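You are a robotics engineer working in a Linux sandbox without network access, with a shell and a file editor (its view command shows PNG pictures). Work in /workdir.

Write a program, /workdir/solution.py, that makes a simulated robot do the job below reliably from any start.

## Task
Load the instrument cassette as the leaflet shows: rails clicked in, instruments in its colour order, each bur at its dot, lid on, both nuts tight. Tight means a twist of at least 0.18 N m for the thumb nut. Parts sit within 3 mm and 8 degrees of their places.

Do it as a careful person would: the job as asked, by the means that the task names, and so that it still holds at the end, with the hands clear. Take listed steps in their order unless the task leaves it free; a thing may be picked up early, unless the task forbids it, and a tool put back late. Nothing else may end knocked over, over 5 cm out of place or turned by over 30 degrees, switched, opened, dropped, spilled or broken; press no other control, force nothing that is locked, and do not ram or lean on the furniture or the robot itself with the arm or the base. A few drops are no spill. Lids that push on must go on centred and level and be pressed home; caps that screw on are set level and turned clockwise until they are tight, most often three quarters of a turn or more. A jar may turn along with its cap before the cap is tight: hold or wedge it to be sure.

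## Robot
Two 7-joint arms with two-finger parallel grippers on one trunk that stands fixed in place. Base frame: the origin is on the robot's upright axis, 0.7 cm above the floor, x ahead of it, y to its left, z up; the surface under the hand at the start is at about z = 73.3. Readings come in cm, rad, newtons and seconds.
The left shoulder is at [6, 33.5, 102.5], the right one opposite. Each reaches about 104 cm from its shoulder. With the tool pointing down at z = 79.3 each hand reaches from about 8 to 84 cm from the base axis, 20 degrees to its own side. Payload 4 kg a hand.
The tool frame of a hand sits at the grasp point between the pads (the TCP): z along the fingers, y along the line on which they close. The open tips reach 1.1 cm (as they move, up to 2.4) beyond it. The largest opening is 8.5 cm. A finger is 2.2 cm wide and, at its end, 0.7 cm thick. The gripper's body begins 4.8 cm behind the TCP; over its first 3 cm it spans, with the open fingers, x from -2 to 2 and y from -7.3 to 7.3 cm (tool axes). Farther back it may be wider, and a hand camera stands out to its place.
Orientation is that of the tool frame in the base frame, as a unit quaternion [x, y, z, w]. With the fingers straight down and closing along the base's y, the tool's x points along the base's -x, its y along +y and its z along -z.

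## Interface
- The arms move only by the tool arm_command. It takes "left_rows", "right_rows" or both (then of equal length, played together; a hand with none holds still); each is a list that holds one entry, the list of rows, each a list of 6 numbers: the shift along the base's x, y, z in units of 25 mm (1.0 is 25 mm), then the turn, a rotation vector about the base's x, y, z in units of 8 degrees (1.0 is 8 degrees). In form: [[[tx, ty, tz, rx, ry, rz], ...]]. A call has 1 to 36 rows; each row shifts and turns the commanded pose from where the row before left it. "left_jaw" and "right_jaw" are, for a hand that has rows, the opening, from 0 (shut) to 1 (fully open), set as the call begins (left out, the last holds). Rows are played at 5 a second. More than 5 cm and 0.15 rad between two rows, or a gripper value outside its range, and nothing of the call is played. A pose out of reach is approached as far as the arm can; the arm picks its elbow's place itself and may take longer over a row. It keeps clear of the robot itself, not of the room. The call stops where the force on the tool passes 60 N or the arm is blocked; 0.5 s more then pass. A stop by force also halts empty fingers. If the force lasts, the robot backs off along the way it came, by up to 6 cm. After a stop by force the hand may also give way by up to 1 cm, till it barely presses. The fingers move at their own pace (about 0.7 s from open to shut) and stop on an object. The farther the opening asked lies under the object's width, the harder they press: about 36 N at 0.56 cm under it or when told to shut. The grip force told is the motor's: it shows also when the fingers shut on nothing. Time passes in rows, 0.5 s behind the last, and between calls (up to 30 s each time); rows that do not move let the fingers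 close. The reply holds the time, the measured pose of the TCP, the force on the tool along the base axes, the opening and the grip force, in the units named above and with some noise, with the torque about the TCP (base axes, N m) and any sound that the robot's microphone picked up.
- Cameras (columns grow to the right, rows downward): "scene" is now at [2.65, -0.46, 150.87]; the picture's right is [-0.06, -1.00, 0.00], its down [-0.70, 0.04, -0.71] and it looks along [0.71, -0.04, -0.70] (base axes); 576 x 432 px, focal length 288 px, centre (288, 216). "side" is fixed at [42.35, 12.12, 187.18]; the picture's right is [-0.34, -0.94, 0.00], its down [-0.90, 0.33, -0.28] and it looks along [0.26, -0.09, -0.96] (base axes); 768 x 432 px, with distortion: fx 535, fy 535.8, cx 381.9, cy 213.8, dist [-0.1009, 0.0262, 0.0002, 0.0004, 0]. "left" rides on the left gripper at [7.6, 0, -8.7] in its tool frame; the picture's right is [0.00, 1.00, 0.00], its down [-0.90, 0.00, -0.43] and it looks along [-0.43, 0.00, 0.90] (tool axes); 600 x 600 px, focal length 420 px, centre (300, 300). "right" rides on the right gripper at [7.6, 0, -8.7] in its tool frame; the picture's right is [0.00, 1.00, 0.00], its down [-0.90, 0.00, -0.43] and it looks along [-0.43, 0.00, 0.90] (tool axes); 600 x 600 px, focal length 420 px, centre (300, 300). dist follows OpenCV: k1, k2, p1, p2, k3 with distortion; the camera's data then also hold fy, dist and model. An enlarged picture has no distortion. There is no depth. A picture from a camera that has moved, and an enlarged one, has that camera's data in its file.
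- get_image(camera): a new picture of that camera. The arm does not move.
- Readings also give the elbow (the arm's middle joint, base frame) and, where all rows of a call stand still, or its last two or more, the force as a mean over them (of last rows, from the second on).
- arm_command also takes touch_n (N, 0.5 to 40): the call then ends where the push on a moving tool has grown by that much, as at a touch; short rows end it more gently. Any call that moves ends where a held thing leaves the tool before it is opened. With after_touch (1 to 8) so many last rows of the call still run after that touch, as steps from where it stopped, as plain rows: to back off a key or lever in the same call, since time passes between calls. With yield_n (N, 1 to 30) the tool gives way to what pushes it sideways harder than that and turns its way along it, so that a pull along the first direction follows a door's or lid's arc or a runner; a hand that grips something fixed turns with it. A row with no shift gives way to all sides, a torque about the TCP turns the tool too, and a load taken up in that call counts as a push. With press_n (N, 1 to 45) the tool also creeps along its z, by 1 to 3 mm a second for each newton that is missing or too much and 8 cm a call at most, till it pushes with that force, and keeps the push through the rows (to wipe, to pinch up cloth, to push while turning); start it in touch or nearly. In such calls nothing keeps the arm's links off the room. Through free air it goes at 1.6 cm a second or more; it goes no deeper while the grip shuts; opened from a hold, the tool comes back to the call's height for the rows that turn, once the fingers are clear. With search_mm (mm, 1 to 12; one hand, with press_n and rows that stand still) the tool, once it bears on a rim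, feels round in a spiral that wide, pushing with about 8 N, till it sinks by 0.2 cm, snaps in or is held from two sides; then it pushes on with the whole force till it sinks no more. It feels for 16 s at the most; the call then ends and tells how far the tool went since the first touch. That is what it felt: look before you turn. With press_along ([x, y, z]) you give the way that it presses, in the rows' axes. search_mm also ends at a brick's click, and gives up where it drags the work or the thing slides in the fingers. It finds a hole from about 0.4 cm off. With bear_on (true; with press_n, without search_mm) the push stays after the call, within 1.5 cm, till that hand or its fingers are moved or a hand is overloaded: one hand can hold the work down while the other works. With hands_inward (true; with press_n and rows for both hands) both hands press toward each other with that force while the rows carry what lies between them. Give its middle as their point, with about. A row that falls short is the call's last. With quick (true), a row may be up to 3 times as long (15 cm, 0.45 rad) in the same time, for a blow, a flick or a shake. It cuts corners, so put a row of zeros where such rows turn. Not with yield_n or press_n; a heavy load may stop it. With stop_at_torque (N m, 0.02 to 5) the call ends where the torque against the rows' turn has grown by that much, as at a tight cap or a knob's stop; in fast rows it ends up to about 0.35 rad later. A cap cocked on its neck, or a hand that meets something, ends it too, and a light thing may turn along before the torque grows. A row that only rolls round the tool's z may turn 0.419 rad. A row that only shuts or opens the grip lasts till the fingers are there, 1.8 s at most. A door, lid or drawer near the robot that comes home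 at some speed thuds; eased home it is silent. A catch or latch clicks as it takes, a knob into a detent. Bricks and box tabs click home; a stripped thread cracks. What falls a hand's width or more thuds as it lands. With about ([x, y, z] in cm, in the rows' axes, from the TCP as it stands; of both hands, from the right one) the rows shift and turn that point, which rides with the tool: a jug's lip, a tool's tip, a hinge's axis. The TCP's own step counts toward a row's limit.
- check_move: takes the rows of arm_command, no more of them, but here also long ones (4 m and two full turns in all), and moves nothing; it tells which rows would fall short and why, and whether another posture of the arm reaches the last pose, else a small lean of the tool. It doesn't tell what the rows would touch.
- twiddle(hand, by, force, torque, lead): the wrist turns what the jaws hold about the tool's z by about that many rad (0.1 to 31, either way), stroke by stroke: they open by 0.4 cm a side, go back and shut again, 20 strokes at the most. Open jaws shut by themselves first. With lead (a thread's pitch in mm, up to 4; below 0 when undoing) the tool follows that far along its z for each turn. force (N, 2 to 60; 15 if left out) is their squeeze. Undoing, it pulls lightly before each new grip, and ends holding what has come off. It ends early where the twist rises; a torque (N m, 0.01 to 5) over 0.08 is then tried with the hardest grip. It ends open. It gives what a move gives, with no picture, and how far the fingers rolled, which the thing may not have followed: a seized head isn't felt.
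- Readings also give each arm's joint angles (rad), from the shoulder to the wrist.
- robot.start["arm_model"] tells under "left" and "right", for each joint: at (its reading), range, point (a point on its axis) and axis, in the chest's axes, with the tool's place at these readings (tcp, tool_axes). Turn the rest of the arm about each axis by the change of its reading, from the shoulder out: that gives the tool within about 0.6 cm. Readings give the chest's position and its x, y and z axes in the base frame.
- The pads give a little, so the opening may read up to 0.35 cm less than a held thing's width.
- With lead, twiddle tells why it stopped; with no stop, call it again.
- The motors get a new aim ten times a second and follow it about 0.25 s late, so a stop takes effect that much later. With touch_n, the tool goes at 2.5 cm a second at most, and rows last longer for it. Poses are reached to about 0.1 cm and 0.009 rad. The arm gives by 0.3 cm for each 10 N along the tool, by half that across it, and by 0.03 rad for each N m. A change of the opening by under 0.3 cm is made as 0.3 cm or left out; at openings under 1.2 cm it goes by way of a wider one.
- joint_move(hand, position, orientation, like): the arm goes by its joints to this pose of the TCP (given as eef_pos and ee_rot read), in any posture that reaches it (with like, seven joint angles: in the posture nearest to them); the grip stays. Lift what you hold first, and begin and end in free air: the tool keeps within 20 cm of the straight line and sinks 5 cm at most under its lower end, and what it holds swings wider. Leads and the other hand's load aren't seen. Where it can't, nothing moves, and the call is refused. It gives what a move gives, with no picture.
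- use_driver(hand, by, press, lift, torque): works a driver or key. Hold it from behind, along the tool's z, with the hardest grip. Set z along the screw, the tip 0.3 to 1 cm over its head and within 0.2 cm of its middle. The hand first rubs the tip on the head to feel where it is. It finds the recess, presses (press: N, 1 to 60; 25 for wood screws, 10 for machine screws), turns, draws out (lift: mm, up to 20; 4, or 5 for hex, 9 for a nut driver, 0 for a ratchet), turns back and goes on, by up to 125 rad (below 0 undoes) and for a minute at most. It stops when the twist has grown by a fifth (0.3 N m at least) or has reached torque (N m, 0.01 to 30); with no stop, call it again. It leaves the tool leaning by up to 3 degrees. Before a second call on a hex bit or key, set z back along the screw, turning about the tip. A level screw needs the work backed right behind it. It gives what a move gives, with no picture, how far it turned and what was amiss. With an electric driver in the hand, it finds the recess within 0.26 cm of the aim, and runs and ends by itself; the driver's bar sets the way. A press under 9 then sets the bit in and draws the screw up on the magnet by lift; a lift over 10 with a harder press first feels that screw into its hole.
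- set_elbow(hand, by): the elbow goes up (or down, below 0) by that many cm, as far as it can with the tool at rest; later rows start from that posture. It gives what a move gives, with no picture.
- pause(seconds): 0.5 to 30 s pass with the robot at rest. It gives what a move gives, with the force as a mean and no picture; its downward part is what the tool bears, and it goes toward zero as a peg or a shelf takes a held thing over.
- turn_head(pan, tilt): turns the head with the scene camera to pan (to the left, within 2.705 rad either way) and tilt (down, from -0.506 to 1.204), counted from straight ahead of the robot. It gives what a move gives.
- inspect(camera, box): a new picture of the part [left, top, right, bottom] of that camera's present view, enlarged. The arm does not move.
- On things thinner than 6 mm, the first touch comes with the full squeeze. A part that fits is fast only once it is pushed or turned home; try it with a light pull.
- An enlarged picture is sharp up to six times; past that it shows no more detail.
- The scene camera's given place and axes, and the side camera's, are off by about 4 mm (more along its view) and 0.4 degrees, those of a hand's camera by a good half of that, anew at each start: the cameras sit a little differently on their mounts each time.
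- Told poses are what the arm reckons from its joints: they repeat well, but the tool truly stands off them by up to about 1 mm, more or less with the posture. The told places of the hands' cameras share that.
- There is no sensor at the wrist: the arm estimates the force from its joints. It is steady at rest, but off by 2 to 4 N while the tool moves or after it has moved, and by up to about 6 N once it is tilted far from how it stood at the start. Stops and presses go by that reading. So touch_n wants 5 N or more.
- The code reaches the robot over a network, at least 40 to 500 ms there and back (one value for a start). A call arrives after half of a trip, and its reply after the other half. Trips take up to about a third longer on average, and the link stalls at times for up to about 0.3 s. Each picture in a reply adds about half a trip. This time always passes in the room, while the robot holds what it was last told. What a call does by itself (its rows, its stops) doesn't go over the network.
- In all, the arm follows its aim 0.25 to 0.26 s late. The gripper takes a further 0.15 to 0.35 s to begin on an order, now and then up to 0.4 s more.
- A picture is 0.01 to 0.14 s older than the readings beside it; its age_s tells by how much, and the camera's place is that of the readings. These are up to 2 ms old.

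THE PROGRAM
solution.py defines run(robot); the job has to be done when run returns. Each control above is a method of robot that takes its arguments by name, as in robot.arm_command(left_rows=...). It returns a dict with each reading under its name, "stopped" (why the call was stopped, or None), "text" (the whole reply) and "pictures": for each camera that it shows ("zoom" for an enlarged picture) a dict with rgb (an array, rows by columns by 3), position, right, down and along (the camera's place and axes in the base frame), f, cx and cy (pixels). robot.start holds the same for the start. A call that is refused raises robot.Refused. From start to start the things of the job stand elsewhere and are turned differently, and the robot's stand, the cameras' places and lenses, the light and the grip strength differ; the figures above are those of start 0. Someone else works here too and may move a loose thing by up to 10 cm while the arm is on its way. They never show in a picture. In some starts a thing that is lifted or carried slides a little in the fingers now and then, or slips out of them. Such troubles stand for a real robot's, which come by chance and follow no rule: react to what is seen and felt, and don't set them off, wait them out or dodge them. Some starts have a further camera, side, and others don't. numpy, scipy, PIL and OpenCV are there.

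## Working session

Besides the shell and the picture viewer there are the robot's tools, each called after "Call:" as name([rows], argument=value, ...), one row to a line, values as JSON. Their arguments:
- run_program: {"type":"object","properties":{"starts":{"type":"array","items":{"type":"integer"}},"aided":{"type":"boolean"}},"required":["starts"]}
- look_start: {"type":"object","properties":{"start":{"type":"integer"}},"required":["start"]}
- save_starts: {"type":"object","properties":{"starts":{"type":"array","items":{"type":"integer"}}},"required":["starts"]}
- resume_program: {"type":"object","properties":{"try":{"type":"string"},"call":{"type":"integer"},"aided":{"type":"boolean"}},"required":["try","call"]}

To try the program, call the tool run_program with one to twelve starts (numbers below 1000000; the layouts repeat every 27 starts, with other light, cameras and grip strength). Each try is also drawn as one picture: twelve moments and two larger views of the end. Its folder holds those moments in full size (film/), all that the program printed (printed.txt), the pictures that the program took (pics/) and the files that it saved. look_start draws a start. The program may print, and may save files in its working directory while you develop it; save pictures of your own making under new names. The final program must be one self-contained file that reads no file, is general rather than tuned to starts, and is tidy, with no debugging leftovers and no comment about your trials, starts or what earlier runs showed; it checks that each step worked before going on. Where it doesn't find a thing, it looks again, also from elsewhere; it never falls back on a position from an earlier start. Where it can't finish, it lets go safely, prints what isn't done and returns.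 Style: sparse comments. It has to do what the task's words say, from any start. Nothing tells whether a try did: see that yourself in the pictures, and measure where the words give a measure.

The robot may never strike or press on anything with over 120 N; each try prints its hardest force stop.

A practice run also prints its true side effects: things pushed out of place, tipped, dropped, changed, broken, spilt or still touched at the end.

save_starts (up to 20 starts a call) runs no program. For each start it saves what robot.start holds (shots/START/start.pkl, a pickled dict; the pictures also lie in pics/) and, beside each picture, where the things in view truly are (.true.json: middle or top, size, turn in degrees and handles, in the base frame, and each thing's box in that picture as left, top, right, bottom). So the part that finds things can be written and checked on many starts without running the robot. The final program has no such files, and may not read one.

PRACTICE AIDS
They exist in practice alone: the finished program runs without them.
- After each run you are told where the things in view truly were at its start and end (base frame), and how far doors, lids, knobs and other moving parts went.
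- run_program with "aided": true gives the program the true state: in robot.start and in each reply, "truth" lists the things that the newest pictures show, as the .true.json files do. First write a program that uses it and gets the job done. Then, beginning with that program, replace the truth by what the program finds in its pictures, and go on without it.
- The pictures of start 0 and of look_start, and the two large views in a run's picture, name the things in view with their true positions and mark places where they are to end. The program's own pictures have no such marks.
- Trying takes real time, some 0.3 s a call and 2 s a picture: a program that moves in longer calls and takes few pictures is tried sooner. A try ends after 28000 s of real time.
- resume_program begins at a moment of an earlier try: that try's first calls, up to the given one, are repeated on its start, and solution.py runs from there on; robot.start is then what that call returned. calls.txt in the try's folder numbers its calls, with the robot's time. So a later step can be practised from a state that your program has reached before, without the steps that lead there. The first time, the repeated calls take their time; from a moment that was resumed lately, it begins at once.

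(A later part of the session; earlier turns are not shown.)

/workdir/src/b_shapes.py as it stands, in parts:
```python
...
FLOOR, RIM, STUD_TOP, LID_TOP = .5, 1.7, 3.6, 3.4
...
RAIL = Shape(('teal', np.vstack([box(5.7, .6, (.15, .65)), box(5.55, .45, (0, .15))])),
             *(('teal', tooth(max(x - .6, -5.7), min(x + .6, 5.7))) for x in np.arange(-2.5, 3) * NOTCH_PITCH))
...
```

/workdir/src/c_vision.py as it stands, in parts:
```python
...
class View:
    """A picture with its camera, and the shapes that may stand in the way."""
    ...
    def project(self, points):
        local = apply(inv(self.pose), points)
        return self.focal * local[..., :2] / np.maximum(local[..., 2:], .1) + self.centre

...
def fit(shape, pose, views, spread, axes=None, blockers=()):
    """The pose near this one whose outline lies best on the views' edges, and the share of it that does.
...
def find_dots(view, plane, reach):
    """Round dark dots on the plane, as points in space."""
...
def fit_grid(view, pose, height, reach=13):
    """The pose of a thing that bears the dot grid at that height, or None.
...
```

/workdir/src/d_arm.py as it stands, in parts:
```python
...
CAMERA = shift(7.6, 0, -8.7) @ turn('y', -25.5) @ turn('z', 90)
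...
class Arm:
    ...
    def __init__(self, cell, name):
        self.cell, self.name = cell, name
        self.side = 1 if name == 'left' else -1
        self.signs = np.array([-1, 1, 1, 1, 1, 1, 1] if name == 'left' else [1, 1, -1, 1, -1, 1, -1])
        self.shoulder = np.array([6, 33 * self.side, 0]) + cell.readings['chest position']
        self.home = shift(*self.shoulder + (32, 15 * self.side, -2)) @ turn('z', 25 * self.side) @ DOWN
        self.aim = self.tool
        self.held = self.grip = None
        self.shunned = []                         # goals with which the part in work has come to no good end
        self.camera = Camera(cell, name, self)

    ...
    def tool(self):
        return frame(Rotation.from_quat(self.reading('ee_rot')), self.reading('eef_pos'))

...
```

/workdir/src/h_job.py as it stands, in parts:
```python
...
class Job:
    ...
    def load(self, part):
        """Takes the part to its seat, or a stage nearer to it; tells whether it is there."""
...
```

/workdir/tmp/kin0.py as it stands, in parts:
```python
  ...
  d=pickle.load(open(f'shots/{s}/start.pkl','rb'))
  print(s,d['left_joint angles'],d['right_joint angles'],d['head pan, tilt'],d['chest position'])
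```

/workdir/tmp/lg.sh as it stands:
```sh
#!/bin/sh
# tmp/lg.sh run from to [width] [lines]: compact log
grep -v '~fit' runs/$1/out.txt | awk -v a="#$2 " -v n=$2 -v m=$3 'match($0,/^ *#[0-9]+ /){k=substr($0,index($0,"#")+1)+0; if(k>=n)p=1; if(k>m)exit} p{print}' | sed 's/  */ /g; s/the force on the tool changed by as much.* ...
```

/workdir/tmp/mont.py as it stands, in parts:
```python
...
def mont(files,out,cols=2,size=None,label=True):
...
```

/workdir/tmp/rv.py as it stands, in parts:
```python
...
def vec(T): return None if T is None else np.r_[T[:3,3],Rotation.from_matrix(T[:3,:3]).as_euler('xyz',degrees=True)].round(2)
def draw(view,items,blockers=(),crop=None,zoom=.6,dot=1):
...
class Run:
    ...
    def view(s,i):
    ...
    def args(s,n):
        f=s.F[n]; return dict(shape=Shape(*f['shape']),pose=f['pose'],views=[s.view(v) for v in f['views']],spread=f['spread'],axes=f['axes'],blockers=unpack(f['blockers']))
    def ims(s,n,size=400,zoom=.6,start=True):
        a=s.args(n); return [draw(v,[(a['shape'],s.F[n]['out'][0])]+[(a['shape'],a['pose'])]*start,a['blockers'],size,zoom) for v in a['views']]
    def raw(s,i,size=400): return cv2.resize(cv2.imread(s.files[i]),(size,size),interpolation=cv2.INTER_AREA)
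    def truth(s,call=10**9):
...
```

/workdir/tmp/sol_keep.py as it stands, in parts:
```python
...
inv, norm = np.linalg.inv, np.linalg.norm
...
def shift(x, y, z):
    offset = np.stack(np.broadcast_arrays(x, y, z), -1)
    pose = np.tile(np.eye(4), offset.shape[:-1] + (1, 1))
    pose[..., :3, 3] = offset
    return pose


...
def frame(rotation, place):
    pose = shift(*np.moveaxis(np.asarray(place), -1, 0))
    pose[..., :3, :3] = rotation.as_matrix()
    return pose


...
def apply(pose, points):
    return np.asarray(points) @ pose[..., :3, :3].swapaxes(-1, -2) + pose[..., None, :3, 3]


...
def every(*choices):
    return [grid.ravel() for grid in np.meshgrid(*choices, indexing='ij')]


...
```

```bash
cd /workdir; cat > tmp/cal.py <<'E'
exec(open('tmp/rv.py').read())
for d in sorted(glob.glob(f'runs/{sys.argv[1]}_start*')):
    R=Run(d[5:]); T=R.truth(40); z=T['instrument cassette'][0]['foot_top_z'][0]; o=[]
    ns=[n for n,f in enumerate(R.F[:250]) if 'spread' in f and f['spread']==(.25,.25,.3,0,0,0)]
    for grp in (ns[:7],ns[7:14]):
        n=max(grp,key=lambda n:R.F[n]['out'][1]); f=R.F[n]; tool=R.F[grp[3]]['pose']
        g=[x for x in R.F[:n] if 'grid' in x][-1]['out']
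        e=(inv(tool)@f['out'][0])[:3,3]; ch=tool@inv(f['out'][0])
        o.append(f"{e} s{f['out'][1]:.2f} tilt {vec(g)[3:5]} err {(ch@g)[:3,3]-[*T['instrument cassette'][0]['centre'][:2],z]}")
    print(d[5:],*o,sep=' | ')
E
python3 tmp/cal.py 017; cat > tmp/w1.py <<'E'
exec(open('tmp/rv.py').read())
R=Run('017_start50'); ims=[]
for n,f in enumerate(R.F):
    if f.get('spread')==(.2,.2,.03,0,0,1.5): print(n,f['call'],vec(f['pose']),vec(f['out'][0]),f['out'][1],apply(f['out'][0],[RAIL.middle]),[(t['centre'],t['yaw'],t['tilt']) for t in R.truth(f['call'])['silicone rail']]); ims+=R.ims(n,380)
ims.append(R.raw(23,380))
mont(ims,'tmp/o.png',4)
E
python3 tmp/w1.py
```

```text
017_start13 | [ 0.21  0.17 -0.62] s0.98 tilt [ 0.36 -0.02] err [ 0.13  0.07 -0.04] | [ 0.03 -0.02  0.1 ] s0.90 tilt [-0.07 -0.13] err [ 0.12 -0.05 -0.  ]
017_start35 | [ 0.02  0.1  -0.52] s0.98 tilt [-0.13  0.14] err [ 0.75 -0.24  0.03] | [-0.05 -0.16 -0.03] s0.91 tilt [-0.09 -0.1 ] err [ 0.09 -0.01  0.03]
017_start39 | [-0.09 -0.   -0.15] s0.92 tilt [-0.36  0.23] err [-0.08 -0.19 -0.  ] | [ 0.08  0.15 -0.16] s0.94 tilt [-0.08 -0.3 ] err [ 0.07 -0.03  0.09]
017_start41 | [ 0.24  0.07 -0.38] s0.97 tilt [-0.13  0.09] err [ 0.75 -0.17  0.03] | [-0.2  -0.01  0.14] s0.91 tilt [ 0.01 -0.04] err [-0.02  0.05  0.05]
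017_start42 | [ 0.06  0.09 -0.5 ] s0.96 tilt [-0.09  0.17] err [-0.09 -0.08  0.01] | [-0.09  0.15 -0.24] s0.87 tilt [-0.13  0.03] err [-0.17 -0.03  0.03]
017_start45 | [-0.1   0.01 -0.33] s0.96 tilt [0.3  0.31] err [1.46 0.33 0.02] | [ 0.11 -0.21 -0.16] s0.96 tilt [-0.15  0.09] err [-0.11 -0.04 -0.03]
017_start48 | [-0.13  0.06 -0.34] s0.96 tilt [-0.05  0.04] err [ 0.01 -0.09  0.01] | [ 0.01 -0.05 -0.06] s0.91 tilt [-0.17 -0.01] err [-0.01 -0.03  0.02]
017_start49 | [ 0.08  0.1  -0.1 ] s0.89 tilt [-0.03 -0.02] err [ 0.74 -0.11  0.09] | [ 0.05 -0.03 -0.15] s0.92 tilt [-0.    0.15] err [-0.05  0.01  0.04]
017_start50 | [-0.09  0.05 -0.11] s0.91 tilt [0.03 0.26] err [ 2.26  0.69 -0.16] | [ 0.    0.18 -0.18] s0.95 tilt [-0.23  0.04] err [-0.11 -0.09 -0.01]
017_start51 | [ 0.06 -0.02 -0.03] s0.90 tilt [-0.17  0.13] err [-0.07 -0.13 -0.13] | [-0.02  0.07  0.21] s0.87 tilt [ 0.01 -0.34] err [0.04 0.   0.01]
017_start52 | [ 0.07  0.15 -0.34] s0.95 tilt [-0.03 -0.17] err [ 0.06 -0.01  0.02] | [0.29 0.1  0.07] s0.88 tilt [-0.   -0.16] err [ 0.07 -0.03 -0.07]
017_start53 | [0.1  0.09 0.12] s0.88 tilt [ 0.06 -0.3 ] err [ 2.46 -0.24  0.04] | [ 0.1  -0.11  0.37] s0.88 tilt [ 0.08 -0.23] err [ 0.05 -0.02  0.13]
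249 25 [ 55.66  43.78  76.21  88.9   -1.07 -76.59] [ 55.52  43.85  76.14  88.9   -1.07 -76.77] 0.7895143 [[54.64 43.64 76.16]] [([45.2, 46.4, 75.3], 42.0, 90), ([54.7, 43.8, 76.1], 11.0, 90)]
274 42 [41.24 29.72 75.49 92.88  1.02 45.15] [41.47 29.36 75.35 92.88  1.02 48.14] 0.5617012 [[42.14 28.76 75.3 ]] [([45.2, 46.4, 75.3], 42.0, 90), ([41.9, 29.3, 75.3], 135.0, 90)]
300 57 [40.02 29.14 75.41 89.75  1.1  38.93] [39.84 29.51 75.37 89.75  1.1  39.06] 0.92837405 [[40.41 28.82 75.37]] [([45.2, 46.4, 75.3], 42.0, 90), ([40.5, 28.8, 75.3], 129.0, 90)]
```

View /workdir/tmp/o.png

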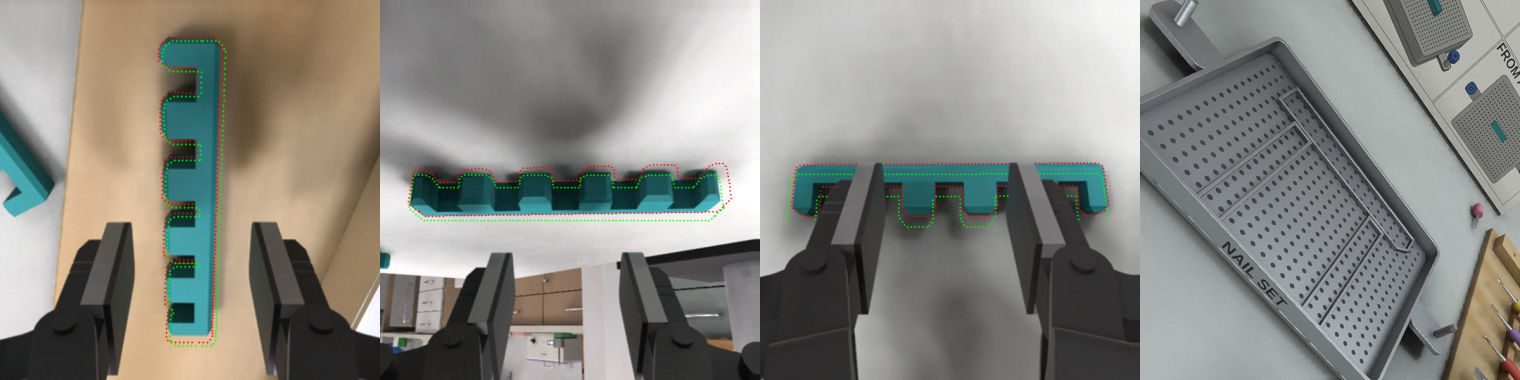

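```bash
cd /workdir; head -14 runs/017_start50/out.txt | sed 's/  */ /g' | cut -c1-150; cat > tmp/w1.py <<'E'
exec(open('tmp/rv.py').read())
R=Run('017_start50'); ims=[]
ns=[n for n,f in enumerate(R.F[:250]) if 'spread' in f and f['spread']==(.25,.25,.3,0,0,0)]
n=max(ns[:7],key=lambda n:R.F[n]['out'][1])
ims+=[cv2.resize(draw(v,[(R.args(n)['shape'],R.F[n]['out'][0])],dot=2),(380,380)) for v in R.args(n)['views']]
ims.append(R.raw(R.F[0]['views'][0]['id'],380))
for n in (249,274):
    a=R.args(n); r=fit(a['shape'],a['pose'],a['views'],(.4,.4,.6,1,1,2),a['axes']); print(apply(r[0],[RAIL.middle]),r[1])
for i in sorted(R.meta):
    l=R.calls[i]; v=R.view(i); p=load(R.files[i])
    if l[2]['camera']=='left':
        tool=frame(Rotation.from_quat(l[4]['left_ee_rot']),l[4]['left_eef_pos']); print(i,vec(inv(tool@CAMERA)@v.pose),vec(inv(tool@CAMERA)@View(p,1).pose),round(p['f']))
mont(ims,'tmp/o.png',4)
E
python3 tmp/w1.py
```

```text
 > survey
 #1 6s l rows=29 [ 37.94 48.03 100.46] F [ 0.5 -0.4 1.4] w 8.53 0.1 
 #2 13s r rows=30 [ 38.01 -47.99 100.48] F [-0.2 1.1 0.4] w 8.53 0.0 
 #5 18s l rows=16 jaw=1.00 [62.06 3.94 93.09] F [ 0.7 -1.9 0.9] w 8.53 0.1 
 grid0 V2 <62.25 -0.06 74.62 |0.0 0.3 0.1> d<-5.19 -4.04 1.32 |0.0 0.3 0.1>
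 ~fit1 any [V3,V4] [<61.95 3.88 93.19 |-180.0 -13.7 -0.1>,0.90]
 ~fit2 any [V3,V4] [<61.95 3.89 93.17 |-180.0 -13.7 -0.1>,0.91]
 ~fit3 any [V3,V4] [<61.95 3.89 93.18 |-180.0 -13.7 -0.1>,0.91]
 ~fit4 any [V3,V4] [<61.95 3.89 93.18 |-180.0 -13.7 -0.1>,0.91]
 ~fit5 any [V3,V4] [<61.95 3.89 93.17 |-180.0 -13.7 -0.1>,0.91]
 ~fit6 any [V3,V4] [<62.18 3.88 92.25 |-180.0 -13.7 -0.1>,0.63]
 ~fit7 any [V3,V4] [<62.15 3.88 92.30 |-180.0 -13.7 -0.1>,0.57]
 ~fit8 any [V1] [<85.72 4.05 74.82 |-0.0 29.4 3.2>,1.00]
 ~fit9 any [V1] [<85.69 4.25 74.85 |-0.0 29.8 2.4>,1.00]
[[54.65 43.57 75.77]] 0.969163
[[41.84 29.18 75.19]] 0.93344504
2 [ 0.01  0.06 -0.09  0.06  0.12  0.03] [ 0.01  0.06 -0.09  0.06  0.12  0.03] 420
3 [ 0.01  0.05 -0.1   0.07  0.12  0.03] [ 0.01  0.05 -0.1   0.07  0.12  0.03] 1368
4 [ 0.01  0.05 -0.09  0.07  0.12  0.03] [ 0.01  0.05 -0.09  0.07  0.12  0.03] 1368
5 [-0.   -0.03 -0.01  0.21  0.03  0.01] [ 0.06  0.04 -0.05 -0.05 -0.    0.  ] 420
13 [-0.02 -0.06 -0.01  0.26  0.06 -0.01] [ 0.04  0.02 -0.05 -0.    0.03 -0.01] 846
14 [-0.05  0.01 -0.    0.36  0.16 -0.01] [ 0.01  0.09 -0.05  0.1   0.13 -0.02] 932
15 [-0.01 -0.03 -0.02  0.23  0.    0.03] [ 0.05  0.04 -0.07 -0.03 -0.02  0.03] 623
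16 [-0.03 -0.05 -0.03  0.24  0.02  0.08] [ 0.03  0.03 -0.07 -0.02 -0.    0.08] 843
17 [-0.04 -0.02  0.    0.36  0.05 -0.07] [ 0.02  0.05 -0.04  0.1   0.03 -0.07] 951
18 [-0.02 -0.02 -0.01  0.38 -0.06  0.  ] [ 0.04  0.06 -0.05  0.12 -0.08 -0.  ] 578
20 [-0.02 -0.03 -0.02  0.42  0.13  0.06] [ 0.04  0.04 -0.06  0.16  0.11  0.06] 845
21 [-0.01 -0.02 -0.03  0.28 -0.   -0.02] [ 0.05  0.06 -0.07  0.02 -0.03 -0.02] 955
23 [-0.02 -0.03  0.    0.18 -0.02 -0.06] [ 0.04  0.04 -0.04 -0.08 -0.04 -0.07] 758
```

View /workdir/tmp/o.png

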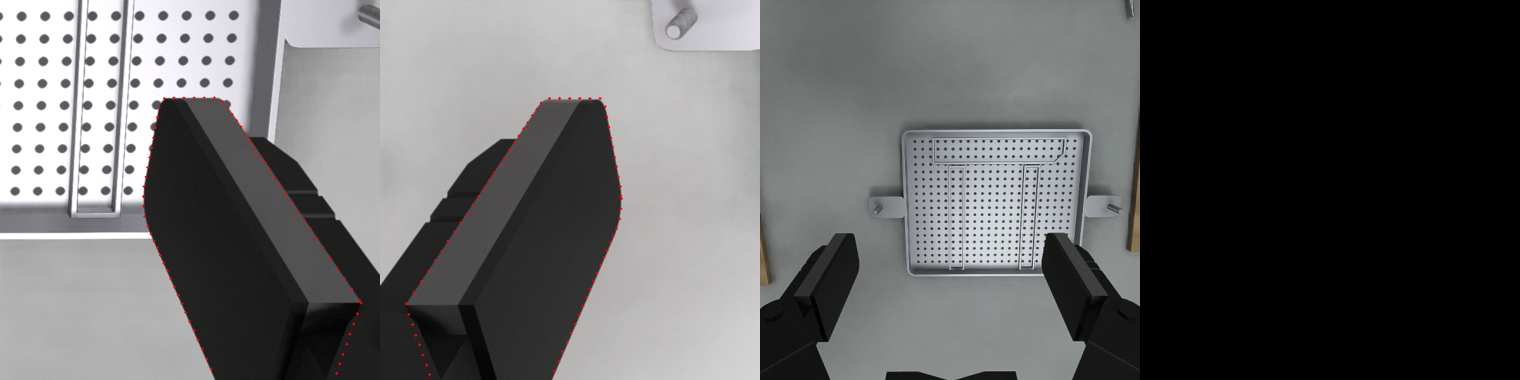

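```bash
cd /workdir; cat > tmp/w1.py <<'E'
exec(open('tmp/rv.py').read())
R=Run('017_start50'); ims=[]
for i in (2,15,23): print(open(R.files[i].replace('.png','.json')).read().replace('\n','').replace('  ','')[:600])
v=R.view(23); f=R.F[301]; print(vec(f['pose']),vec(f['out']),v.eye)
plane=f['pose']@shift(0,0,FLOOR); d=find_dots(v,plane,13); print(len(d))
im=np.uint8(np.clip(v.rgb*180,0,255))[:,:,::-1].copy()
for P,c in((f['out'],(0,0,255)),(f['pose'],(0,255,0))):
    g=np.transpose(every((np.arange(18)-8.5)*.8,(np.arange(22)-10.5)*.8,FLOOR))
    for u in v.project(apply(P,g)): cv2.circle(im,tuple(np.int32(u.round())),1,c,-1)
for u in v.project(d): cv2.circle(im,tuple(np.int32(u.round())),6,(255,0,0),1)
cv2.imwrite('tmp/o.png',im); print(im.shape)
E
python3 tmp/w1.py
```

```text
{"position": [67.35, 3.92, 103.44], "right": [-0.0021, -1.0, 0.0019], "down": [-0.9789, 0.0024, 0.204], "along": [-0.204, -0.0015, -0.9789], "f": 420.1, "cx": 300.0, "cy": 300.0, "age_s": 0.108}
{"position": [53.18, 51.23, 89.3], "right": [0.9725, 0.2324, -0.0181], "down": [0.2157, -0.8675, 0.4481], "along": [0.0885, -0.4397, -0.8938], "f": 623.4, "cx": 298.1, "cy": 252.1, "age_s": 0.136}
{"position": [34.46, 1.63, 95.06], "right": [0.3492, -0.6139, 0.7081], "down": [-0.6529, -0.7013, -0.2861], "along": [0.6722, -0.3624, -0.6457], "f": 758.0, "cx": 372.2, "cy": 541.4, "age_s": 0.109}
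[59.97 -0.69 74.68  0.    0.    0.06] [59.79 -0.99 73.99 -0.36  0.6   0.36] [34.52  1.7  95.01]
359
(600, 600, 3)
```

View /workdir/tmp/o.png

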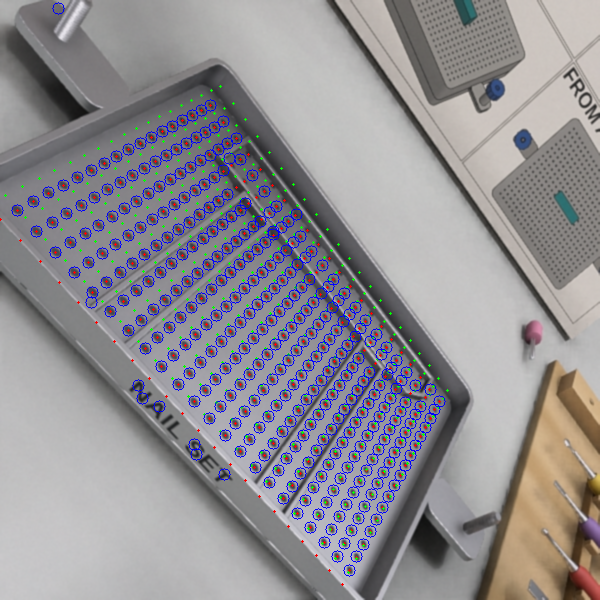

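```bash
cd /workdir; cat > tmp/w1.py <<'E'
exec(open('tmp/rv.py').read())
R=Run('017_start50')
for l in R.L[54:63]: s=l[4]; print(l[0],l[1],np.array(s['left_eef_pos']),np.array(s['left_joint angles']),s['left_contact_force'],np.array(s['left_elbow']),np.array(s['right_elbow']),s['chest position'],s['chest axes'][0])
print(R.truth(62)['instrument cassette'])
v=R.view(2); f=R.F[0]
for k in range(2): print(vec(fit_grid(v,shift(60.1,-.7,74.7),FLOOR)))
import re
for d in sorted(glob.glob('runs/017_start*')):
    D=[list(map(float,m.replace('|',' ').split())) for m in re.findall(r'grid\d+ V\d+ <.*?> d<(.*?)>',open(d+'/out.txt').read())][2:]
    D=np.array(D); print(d[-7:],np.percentile(norm(D[:,:3],axis=1),[50,90,100]),np.percentile(norm(D[:,3:],axis=1),[50,90,100]))
E
python3 tmp/w1.py
```

```text
55 arm_command [39.95 -4.53 86.94] [ 1.06  0.88 -0.48  2.1  -1.41 -1.41 -0.62] [1.7, -3.6, 2.9] [ 22.41   5.3  129.6 ] [ 11.19 -37.61 144.01] [-0.02, 0.0, 102.49] [1.0, 0.0, 0.0]
56 arm_command [39.96 -4.55 86.95] [ 1.06  0.88 -0.48  2.1  -1.41 -1.41 -0.62] [1.9, -3.6, 2.2] [ 22.41   5.3  129.6 ] [ 44.12 -17.41 111.  ] [-0.02, 0.0, 102.49] [1.0, 0.0, 0.0]
57 inspect [39.96 -4.55 86.95] [ 1.06  0.88 -0.48  2.1  -1.41 -1.41 -0.62] [1.9, -3.6, 2.2] [ 22.41   5.3  129.6 ] [ 44.12 -17.41 111.  ] [-0.02, 0.0, 102.49] [1.0, 0.0, 0.0]
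58 arm_command [39.96 -4.54 86.95] [ 1.06  0.88 -0.48  2.1  -1.41 -1.41 -0.62] [2.0, -3.5, 2.2] [ 22.41   5.3  129.6 ] [ 44.1  -16.8  110.18] [-0.02, 0.0, 102.49] [1.0, 0.0, 0.0]
59 arm_command [39.96 -4.54 86.95] [ 1.06  0.88 -0.48  2.1  -1.41 -1.41 -0.62] [1.9, -3.6, 2.1] [ 22.41   5.3  129.6 ] [ 44.2  -16.7  109.21] [-0.02, 0.0, 102.49] [1.0, 0.0, 0.0]
60 arm_command [39.96 -4.55 86.95] [ 1.06  0.88 -0.48  2.1  -1.41 -1.41 -0.62] [1.9, -3.8, 2.1] [ 22.41   5.3  129.6 ] [ 44.21 -16.69 109.33] [-0.02, -0.01, 102.49] [1.0, 0.0, 0.0]
61 arm_command [39.96 -4.54 86.95] [ 1.06  0.88 -0.48  2.1  -1.41 -1.41 -0.62] [1.9, -3.6, 2.1] [ 22.41   5.3  129.6 ] [ 43.99 -16.69 110.39] [-0.02, 0.0, 102.49] [1.0, 0.0, 0.0]
62 inspect [39.96 -4.54 86.95] [ 1.06  0.88 -0.48  2.1  -1.41 -1.41 -0.62] [1.9, -3.6, 2.1] [ 22.41   5.3  129.6 ] [ 43.99 -16.69 110.39] [-0.02, 0.0, 102.49] [1.0, 0.0, 0.0]
63 arm_command [50.95 -8.14 88.92] [ 0.49  0.7  -0.58  2.04 -0.97 -0.73 -0.56] [0.4, -2.7, 1.6] [ 30.2   20.88 134.7 ] [ 44.   -16.69 110.29] [-0.02, 0.0, 102.49] [1.0, 0.0001, 0.0]
[{'name': 'instrument cassette', 'centre': [60.1, -0.7, 76.5], 'size': [26.6, 16.0, 3.6], 'yaw': -90.0, 'tilt': 0, 'foot_top_z': [74.7, 78.3]}]
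[59.85 -0.87 74.63  0.07  0.27  0.1 ]
[59.85 -0.87 74.63  0.07  0.27  0.1 ]
start13 [0.1  0.18 0.23] [0.22 0.32 1.41]
start35 [0.08 0.16 0.9 ] [0.14 0.22 1.55]
start39 [0.09 0.19 0.33] [0.2  0.24 2.  ]
start41 [0.15 0.25 4.58] [0.14 0.24 0.42]
start42 [0.09 4.58 4.63] [0.14 0.24 0.55]
start45 [ 0.08  3.21 17.02] [0.14 0.28 3.51]
start48 [0.1  0.16 0.27] [0.14 0.22 0.51]
start49 [0.09 0.15 0.8 ] [0.3  0.41 0.57]
start50 [0.77 2.1  2.43] [0.22 0.67 0.78]
start51 [0.11 0.2  0.3 ] [0.36 0.49 0.59]
start52 [0.07 0.15 0.39] [0.2  0.24 0.32]
start53 [0.11 0.19 2.17] [0.17 0.32 0.51]
```

```bash
cd /workdir; tmp/lg.sh 017_start45 78 200 400 900 | sed 's/stops so far: [0-9]*, the hardest at [0-9]* N//' | grep 'Plan\|heard\|Setb\|STOP\|reach\|> take\|> put\|> push\|< check\|> roll' | uniq | cut -c1-200 | head -40; cat > tmp/w1.py <<'E'
exec(open('tmp/rv.py').read())
R=Run('017_start45'); last=None
for c in range(70,220):
    T=R.truth(c); s=str([(t['centre'],t['yaw'],t['tilt']) for t in T['silicone rail']+T['instrument cassette']])
    if s!=last and c<135: print(c,s)
    last=s
E
python3 tmp/w1.py
```

```text
 < best Plan(left c0.0 w1.2 g<-0.00 0.00 3.10 |180.0 0.0 0.0> t<35.57 17.63 77.78 |-177.3 -0.2 14.6> to<44.88 20.11 77.85 |180.0 0.0 14.6>) 0.1s
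 > take left rail
 !! Setback the cassette has moved
 > put_down left
 #90 171s l rows=7 touch_n=8 [37.93 -3.46 77.85] F [-1.7 0.3 -4.1] w 1.21 36.5  STOP 6 (left hand): TOUCH
 < best Plan(right c0.4 w1.2 g<-1.10 0.00 3.10 |180.0 0.0 0.0> t<38.81 -11.30 77.65 |176.8 0.2 15.0> to<34.45 5.60 77.82 |180.0 0.0 14.7>) 0.1s
 #100 193s l rows=23 jaw=1.00 [17.04 4.02 87.36] F [-0.4 -1.8 -2.1] w 8.51 0.0 left hand out of reach, approached as far as the arm can: row 18 (row 18: the arm would meet the robot's body; short by 2
 !! Setback the left arm does not reach there
 < best Plan(right c0.4 w1.2 g<-1.10 0.00 3.10 |180.0 0.0 0.0> t<38.84 -11.26 77.66 |175.2 0.3 14.8> to<35.51 1.71 77.84 |180.0 0.0 14.7>) 0.1s
 #109 216s l rows=21 jaw=1.00 [15.4 -3.24 88.4 ] F [-1. -1.6 -2.2] w 8.51 0.1 left hand out of reach, approached as far as the arm can: row 17 (row 17: the arm would meet the robot's body; short by 0.
 !! Setback the left arm does not reach there
 < best Plan(right c2.1 w1.2 g<0.00 -0.02 3.30 |180.0 0.0 180.0> t<37.91 -3.26 77.52 |-175.2 0.2 -165.1> to<37.49 -1.86 77.98 |180.0 0.0 14.9>) 0.1s
 > take left rail
 #123 240s r rows=3 jaw=0.00 [38.01 -3.2 77.6 ] F [-1.5 2.1 4.7] w 1.21 36.3 heard: pop 
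 !! Setback the cassette has moved
 > put_down right
 < best Plan(right c0.1 w1.2 g<0.00 0.00 3.10 |180.0 0.0 0.0> t<37.81 -25.40 77.28 |-179.9 0.1 -14.6> to<37.88 -3.54 77.78 |180.0 0.0 15.0>) 0.1s
 > take left rail
 #154 290s r rows=20 touch_n=40 [37.91 -3.53 77.53] F [-2.7 -0.4 3.2] w 1.21 36.9 rel 0.01 -0.04 0.00 |-0.0 -0.1 -0.2 heard: snap  STOP 9 (right hand): the force on the tool passed its limit at 60 N (
 !! Setback STOP 9 (right hand): the force on the tool passed its limit at 60 N (the readings are from after the stop)
 > put_down right
 #156 295s r rows=7 touch_n=8 [ 37.9 -26.87 77.6 ] F [-0.8 1.2 -3.1] w 1.21 36.6  STOP 6 (right hand): TOUCH
 !! Setback there is no way to grip the left rail
 < best Plan(right c3.5 w3.5 g<2.25 -1.93 2.57 |180.0 -45.0 90.0> t<42.68 -35.72 76.96 |179.9 -39.7 105.5> to<38.69 -21.19 77.27 |180.0 -45.0 105.4>) 0.1s
 > take left rail
 #179 335s r rows=7 touch_n=8 [ 42.51 -35.76 77.52] F [ 1.5 -1.6 0.3] w 3.8 0.0  STOP 6 (right hand): TOUCH
 !! Setback the fingers met something on the way to the left rail
 < best Plan(right c0.1 w1.2 g<0.00 -0.00 3.10 |180.0 0.0 0.0> t<39.96 -34.66 77.98 |-176.5 0.4 15.0> to<37.03 -23.79 77.78 |180.0 0.0 15.1>) 0.0s
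 > take left rail
 #194 361s r rows=6 [ 39.97 -34.7 79.48] F [ 0.1 0.4 -0.2] w 1.24 37.0 heard: pop 
 !! Setback the cassette has moved
 > put_down right
 #198 368s r rows=3 jaw=0.19 [ 37.93 -57.38 76.99] F [-0.7 -0.1 1. ] w 1.64 0.1 heard: thud, thud 
 #199 370s r rows=6 [ 37.96 -57.4 78.93] F [ 0.3 -0.3 1.5] w 1.64 0.1 heard: thud 
70 [([51.9, 17.3, 76.9], 101.0, 3), ([53.4, 9.5, 75.6], 101.0, 0), ([54.3, 13.7, 76.0], -79.0, 0)]
75 [([35.7, 17.8, 75.6], 104.0, 0), ([37.7, 10.1, 75.6], 105.0, 0), ([38.3, 14.4, 76.0], -75.0, 0)]
87 [([35.7, 17.8, 77.2], 105.0, 3), ([37.8, 10.1, 76.8], 105.0, 3), ([38.4, 14.3, 77.4], -75.0, 3)]
95 [([38.0, -3.4, 75.6], 105.0, 0), ([40.0, -11.1, 75.6], 105.0, 0), ([40.6, -6.8, 76.0], -75.0, 0)]
125 [([38.0, -3.4, 77.1], 105.0, 4), ([40.0, -11.2, 75.6], 105.0, 0), ([40.6, -6.9, 76.0], -75.0, 0)]
132 [([37.8, -25.4, 75.1], 75.0, 0), ([40.0, -11.2, 75.6], 105.0, 0), ([40.6, -6.9, 76.0], -75.0, 0)]
```

```bash
cd /workdir; python3 tmp/sum.py 017 | grep -o '== 017_start[0-9]*\|!#[0-9]* [a-z ]*' | uniq -f1 | tr '\n' ' ' | sed 's/==/\n/g' | grep -v 'start45\|start50' | cut -c1-420; cat > tmp/w1.py <<'E'
exec(open('tmp/rv.py').read())
def story(name,thing):
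    R=Run(name); last=None
    for l in R.calls:
        s=str([(t['centre'],t['yaw'],t['tilt']) for t in l[4].get('truth') or [] if t['name']==thing])
        if s!=last and s!='[]': print(' ',l[0],s); last=s
    return R
story('017_start39','ceramic bur');print();story('017_start39','coarse sanding bur');print();story('017_start42','thumb nut')
E
python3 tmp/w1.py | head -50
```

```text
 017_start13 !#373 fingers met something on way to b 
 017_start35 !#278 fingers did not close on grey bur !#279 held thing left tool !#292 fingers did not close on grey bur !#434 held thing left tool 
 017_start39 !#364 fingers met something on way to w !#377 fingers did not close on white bu !#406 there is no way to grip white bur !#462 white bur is no longer where it w !#470 there is no way to grip white bur !#518 brown bur is not in sight !#523 no second search 
 017_start41 !#81 there is no way to grip bur block !#371 held thing left tool !#686 right nut is no longer where it w 
 017_start42 !#257 grey bur is no longer where it wa !#695 right nut is not in sight !#699 no second search 
 017_start48 !#366 white bur has slid in fingers !#468 fingers met something on way to b !#493 fingers did not close on black bu !#494 held thing left tool 
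 017_start49 !#372 fingers did not close on pink bur 
 017_start51 
 017_start52 !#204 force on tool passed its limit at !#394 green instrument has slid in fing !#559 fingers met something on way to w !#622 held thing left tool 
 017_start53 !#206 green instrument has slid in fing !#428 held thing left tool !#446 brown bur has slid in fingers 
  3 [([71.8, -41.8, 74.5], -174.0, 83)]
  381 [([72.0, -42.5, 74.5], -176.0, 83)]
  392 [([71.5, -42.6, 74.5], 176.0, 83)]
  403 [([72.8, -43.6, 74.5], 177.0, 83)]

  3 [([73.4, -33.5, 76.0], 6.0, 0)]
  92 [([73.4, -33.5, 76.0], 5.0, 0)]
  473 [([73.8, -33.4, 76.0], 6.0, 0)]
  655 [([73.9, -33.4, 76.0], 6.0, 0)]
```

```bash
cd /workdir; cat >> tmp/rv.py <<'E'
def story(name,thing):
    R=Run(name); last=None
    for l in R.calls:
        s=str([(t['centre'],t['yaw'],t['tilt']) for t in l[4].get('truth') or [] if t['name']==thing])
        if s!=last and s!='[]': print(' ',l[0],s); last=s
def pics(R,a,b): return [i for i,l in enumerate(R.calls) if a<=l[0]<=b]
def takes(R,a,b): return [n for n,f in enumerate(R.F) if a<=f['call']<=b and f.get('spread')==(.2,.2,.03,0,0,1.5)]
E
cat > tmp/w1.py <<'E'
exec(open('tmp/rv.py').read())
R=Run('017_start39'); ims=[]
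for n in takes(R,355,400): ims+=R.ims(n,380,1,False)
P=pics(R,402,406); print(P); ims.append(R.raw(P[0],380))
P=pics(R,471,490); print(P); ims+=[R.raw(i,380) for i in P[:4]]
R=Run('017_start42')
P=pics(R,645,700); print([(i,R.calls[i][0]) for i in P][:14]); ims.append(R.raw(5,380))
mont(ims,'tmp/o.png',4)
E
python3 tmp/w1.py | head -50; tmp/lg.sh 017_start39 355 400 200 200 | grep 'Plan\|touch_n\|jaw=0.00'; a=$(grep -n '> load right nut' runs/017_start42/out.txt | head -1 | cut -d: -f1); sed -n "$a,+40p" runs/017_start42/out.txt | sed 's/  */ /g' | cut -c1-120 | head -24
```

```text
[162, 163]
[195, 196, 197, 198, 199, 200, 201, 202, 203, 204, 205, 206]
[(274, 646), (275, 657), (276, 658), (277, 660), (278, 662), (279, 664), (280, 666), (281, 668), (282, 670), (283, 672), (284, 674), (285, 676), (286, 678), (287, 680)]
 < best Plan(right c9.3 w3.5 g<-2.18 0.50 1.80 |-90.0 0.0 -90.0> t<71.31 -42.04 76.71 |-173.5 0.0 4.6> to<42.22 -13.78 76.11 |180.0 0.0 -45.0>) 1.1s
 #364 525s r rows=7 touch_n=8 [ 71.4 -42.14 77.83] F [-0.2 0.9 1.5] w 4.25 0.0 STOP 5 (right hand): TOUCH
 < best Plan(right c8.5 w3.5 g<-1.88 0.50 1.77 |90.0 0.0 90.0> t<71.21 -41.76 76.57 |-179.3 0.0 -179.2> to<42.20 -13.80 75.81 |180.0 0.0 135.0>) 1.5s
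 #376 548s r rows=7 touch_n=8 [ 71.14 -41.73 76.41] F [-0.5 -0.3 1.9] w 4.37 0.0
 #377 550s r rows=4 jaw=0.00 [ 71.37 -41.48 77.32] F [-2.1 2.2 11.7] w 1.63 38.4
 #386 568s r rows=7 jaw=0.00 [ 71.91 -41.63 78.53] F [ 0.4 0. -1.1] w 0.0 31.3
 < best Plan(right c8.3 w3.5 g<-1.83 0.97 1.77 |-90.0 -0.0 -135.0> t<70.41 -42.69 76.52 |179.6 -45.0 6.3> to<42.98 -14.58 75.91 |180.0 -0.0 -45.0>) 1.2s
 #398 589s r rows=7 touch_n=8 [ 70.5 -42.75 76.61] F [-4. -2.8 6.5] w 4.37 0.8
 #399 591s r rows=4 jaw=0.00 [ 70.53 -42.72 76.61] F [-4. -0.4 7.9] w 0.0 28.7
 > load right nut
 > examine right nut
 #641 1059s l rows=7 jaw=1.00 [55.87 28.77 87.78] F [ 2.2 -0.4 -0.9] w 8.51 0.0 
 > offset right nut
 < offset [32.60,-1.81,0.76] 0.0s
 ~fit795 blue [V272] [<58.72 24.30 74.23 |-1.3 -0.0 -91.1>,0.79]
 ~fit796 blue [V272] [<58.62 27.14 77.48 |-2.5 77.6 -88.7>,0.23]
 ~fit797 blue [V272] [<58.79 21.47 77.16 |-0.7 -78.1 -89.3>,0.33]
 ~fit798 blue [V272] [<58.74 24.37 80.97 |178.6 1.4 89.0>,0.91]
 #643 1061s l rows=6 [47.89 21.19 87.78] F [1.5 2. 0.5] w 8.51 0.1 
 > offset right nut
 < offset [32.79,5.17,178.02] 0.0s
 ~fit799 blue [V272,V273] [<58.71 24.24 74.49 |-1.5 -1.0 -90.8>,0.76]
 ~fit800 blue [V272,V273] [<58.86 27.64 76.97 |-5.7 78.0 -96.6>,0.33]
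 ~fit801 blue [V272,V273] [<58.94 21.47 77.46 |-2.3 -77.7 -84.7>,0.31]
 ~fit802 blue [V272,V273] [<58.73 24.25 81.30 |178.5 -1.2 91.8>,0.78]
 ~fit803 blue [V272,V273] [<58.80 24.32 74.47 |-0.2 0.0 -91.0>,0.77]
 ~fit804 blue [V272,V273] [<58.77 27.43 77.28 |7.5 74.4 -82.0>,0.30]
 ~fit805 blue [V272,V273] [<59.00 21.48 77.44 |-4.8 -77.9 -81.1>,0.33]
 ~fit806 blue [V272,V273] [<58.69 24.25 81.34 |178.0 -1.1 93.9>,0.78]
 < examine True 6.1s
 > offset right nut
 < offset [32.76,5.51,178.11] 0.0s
 > best
```

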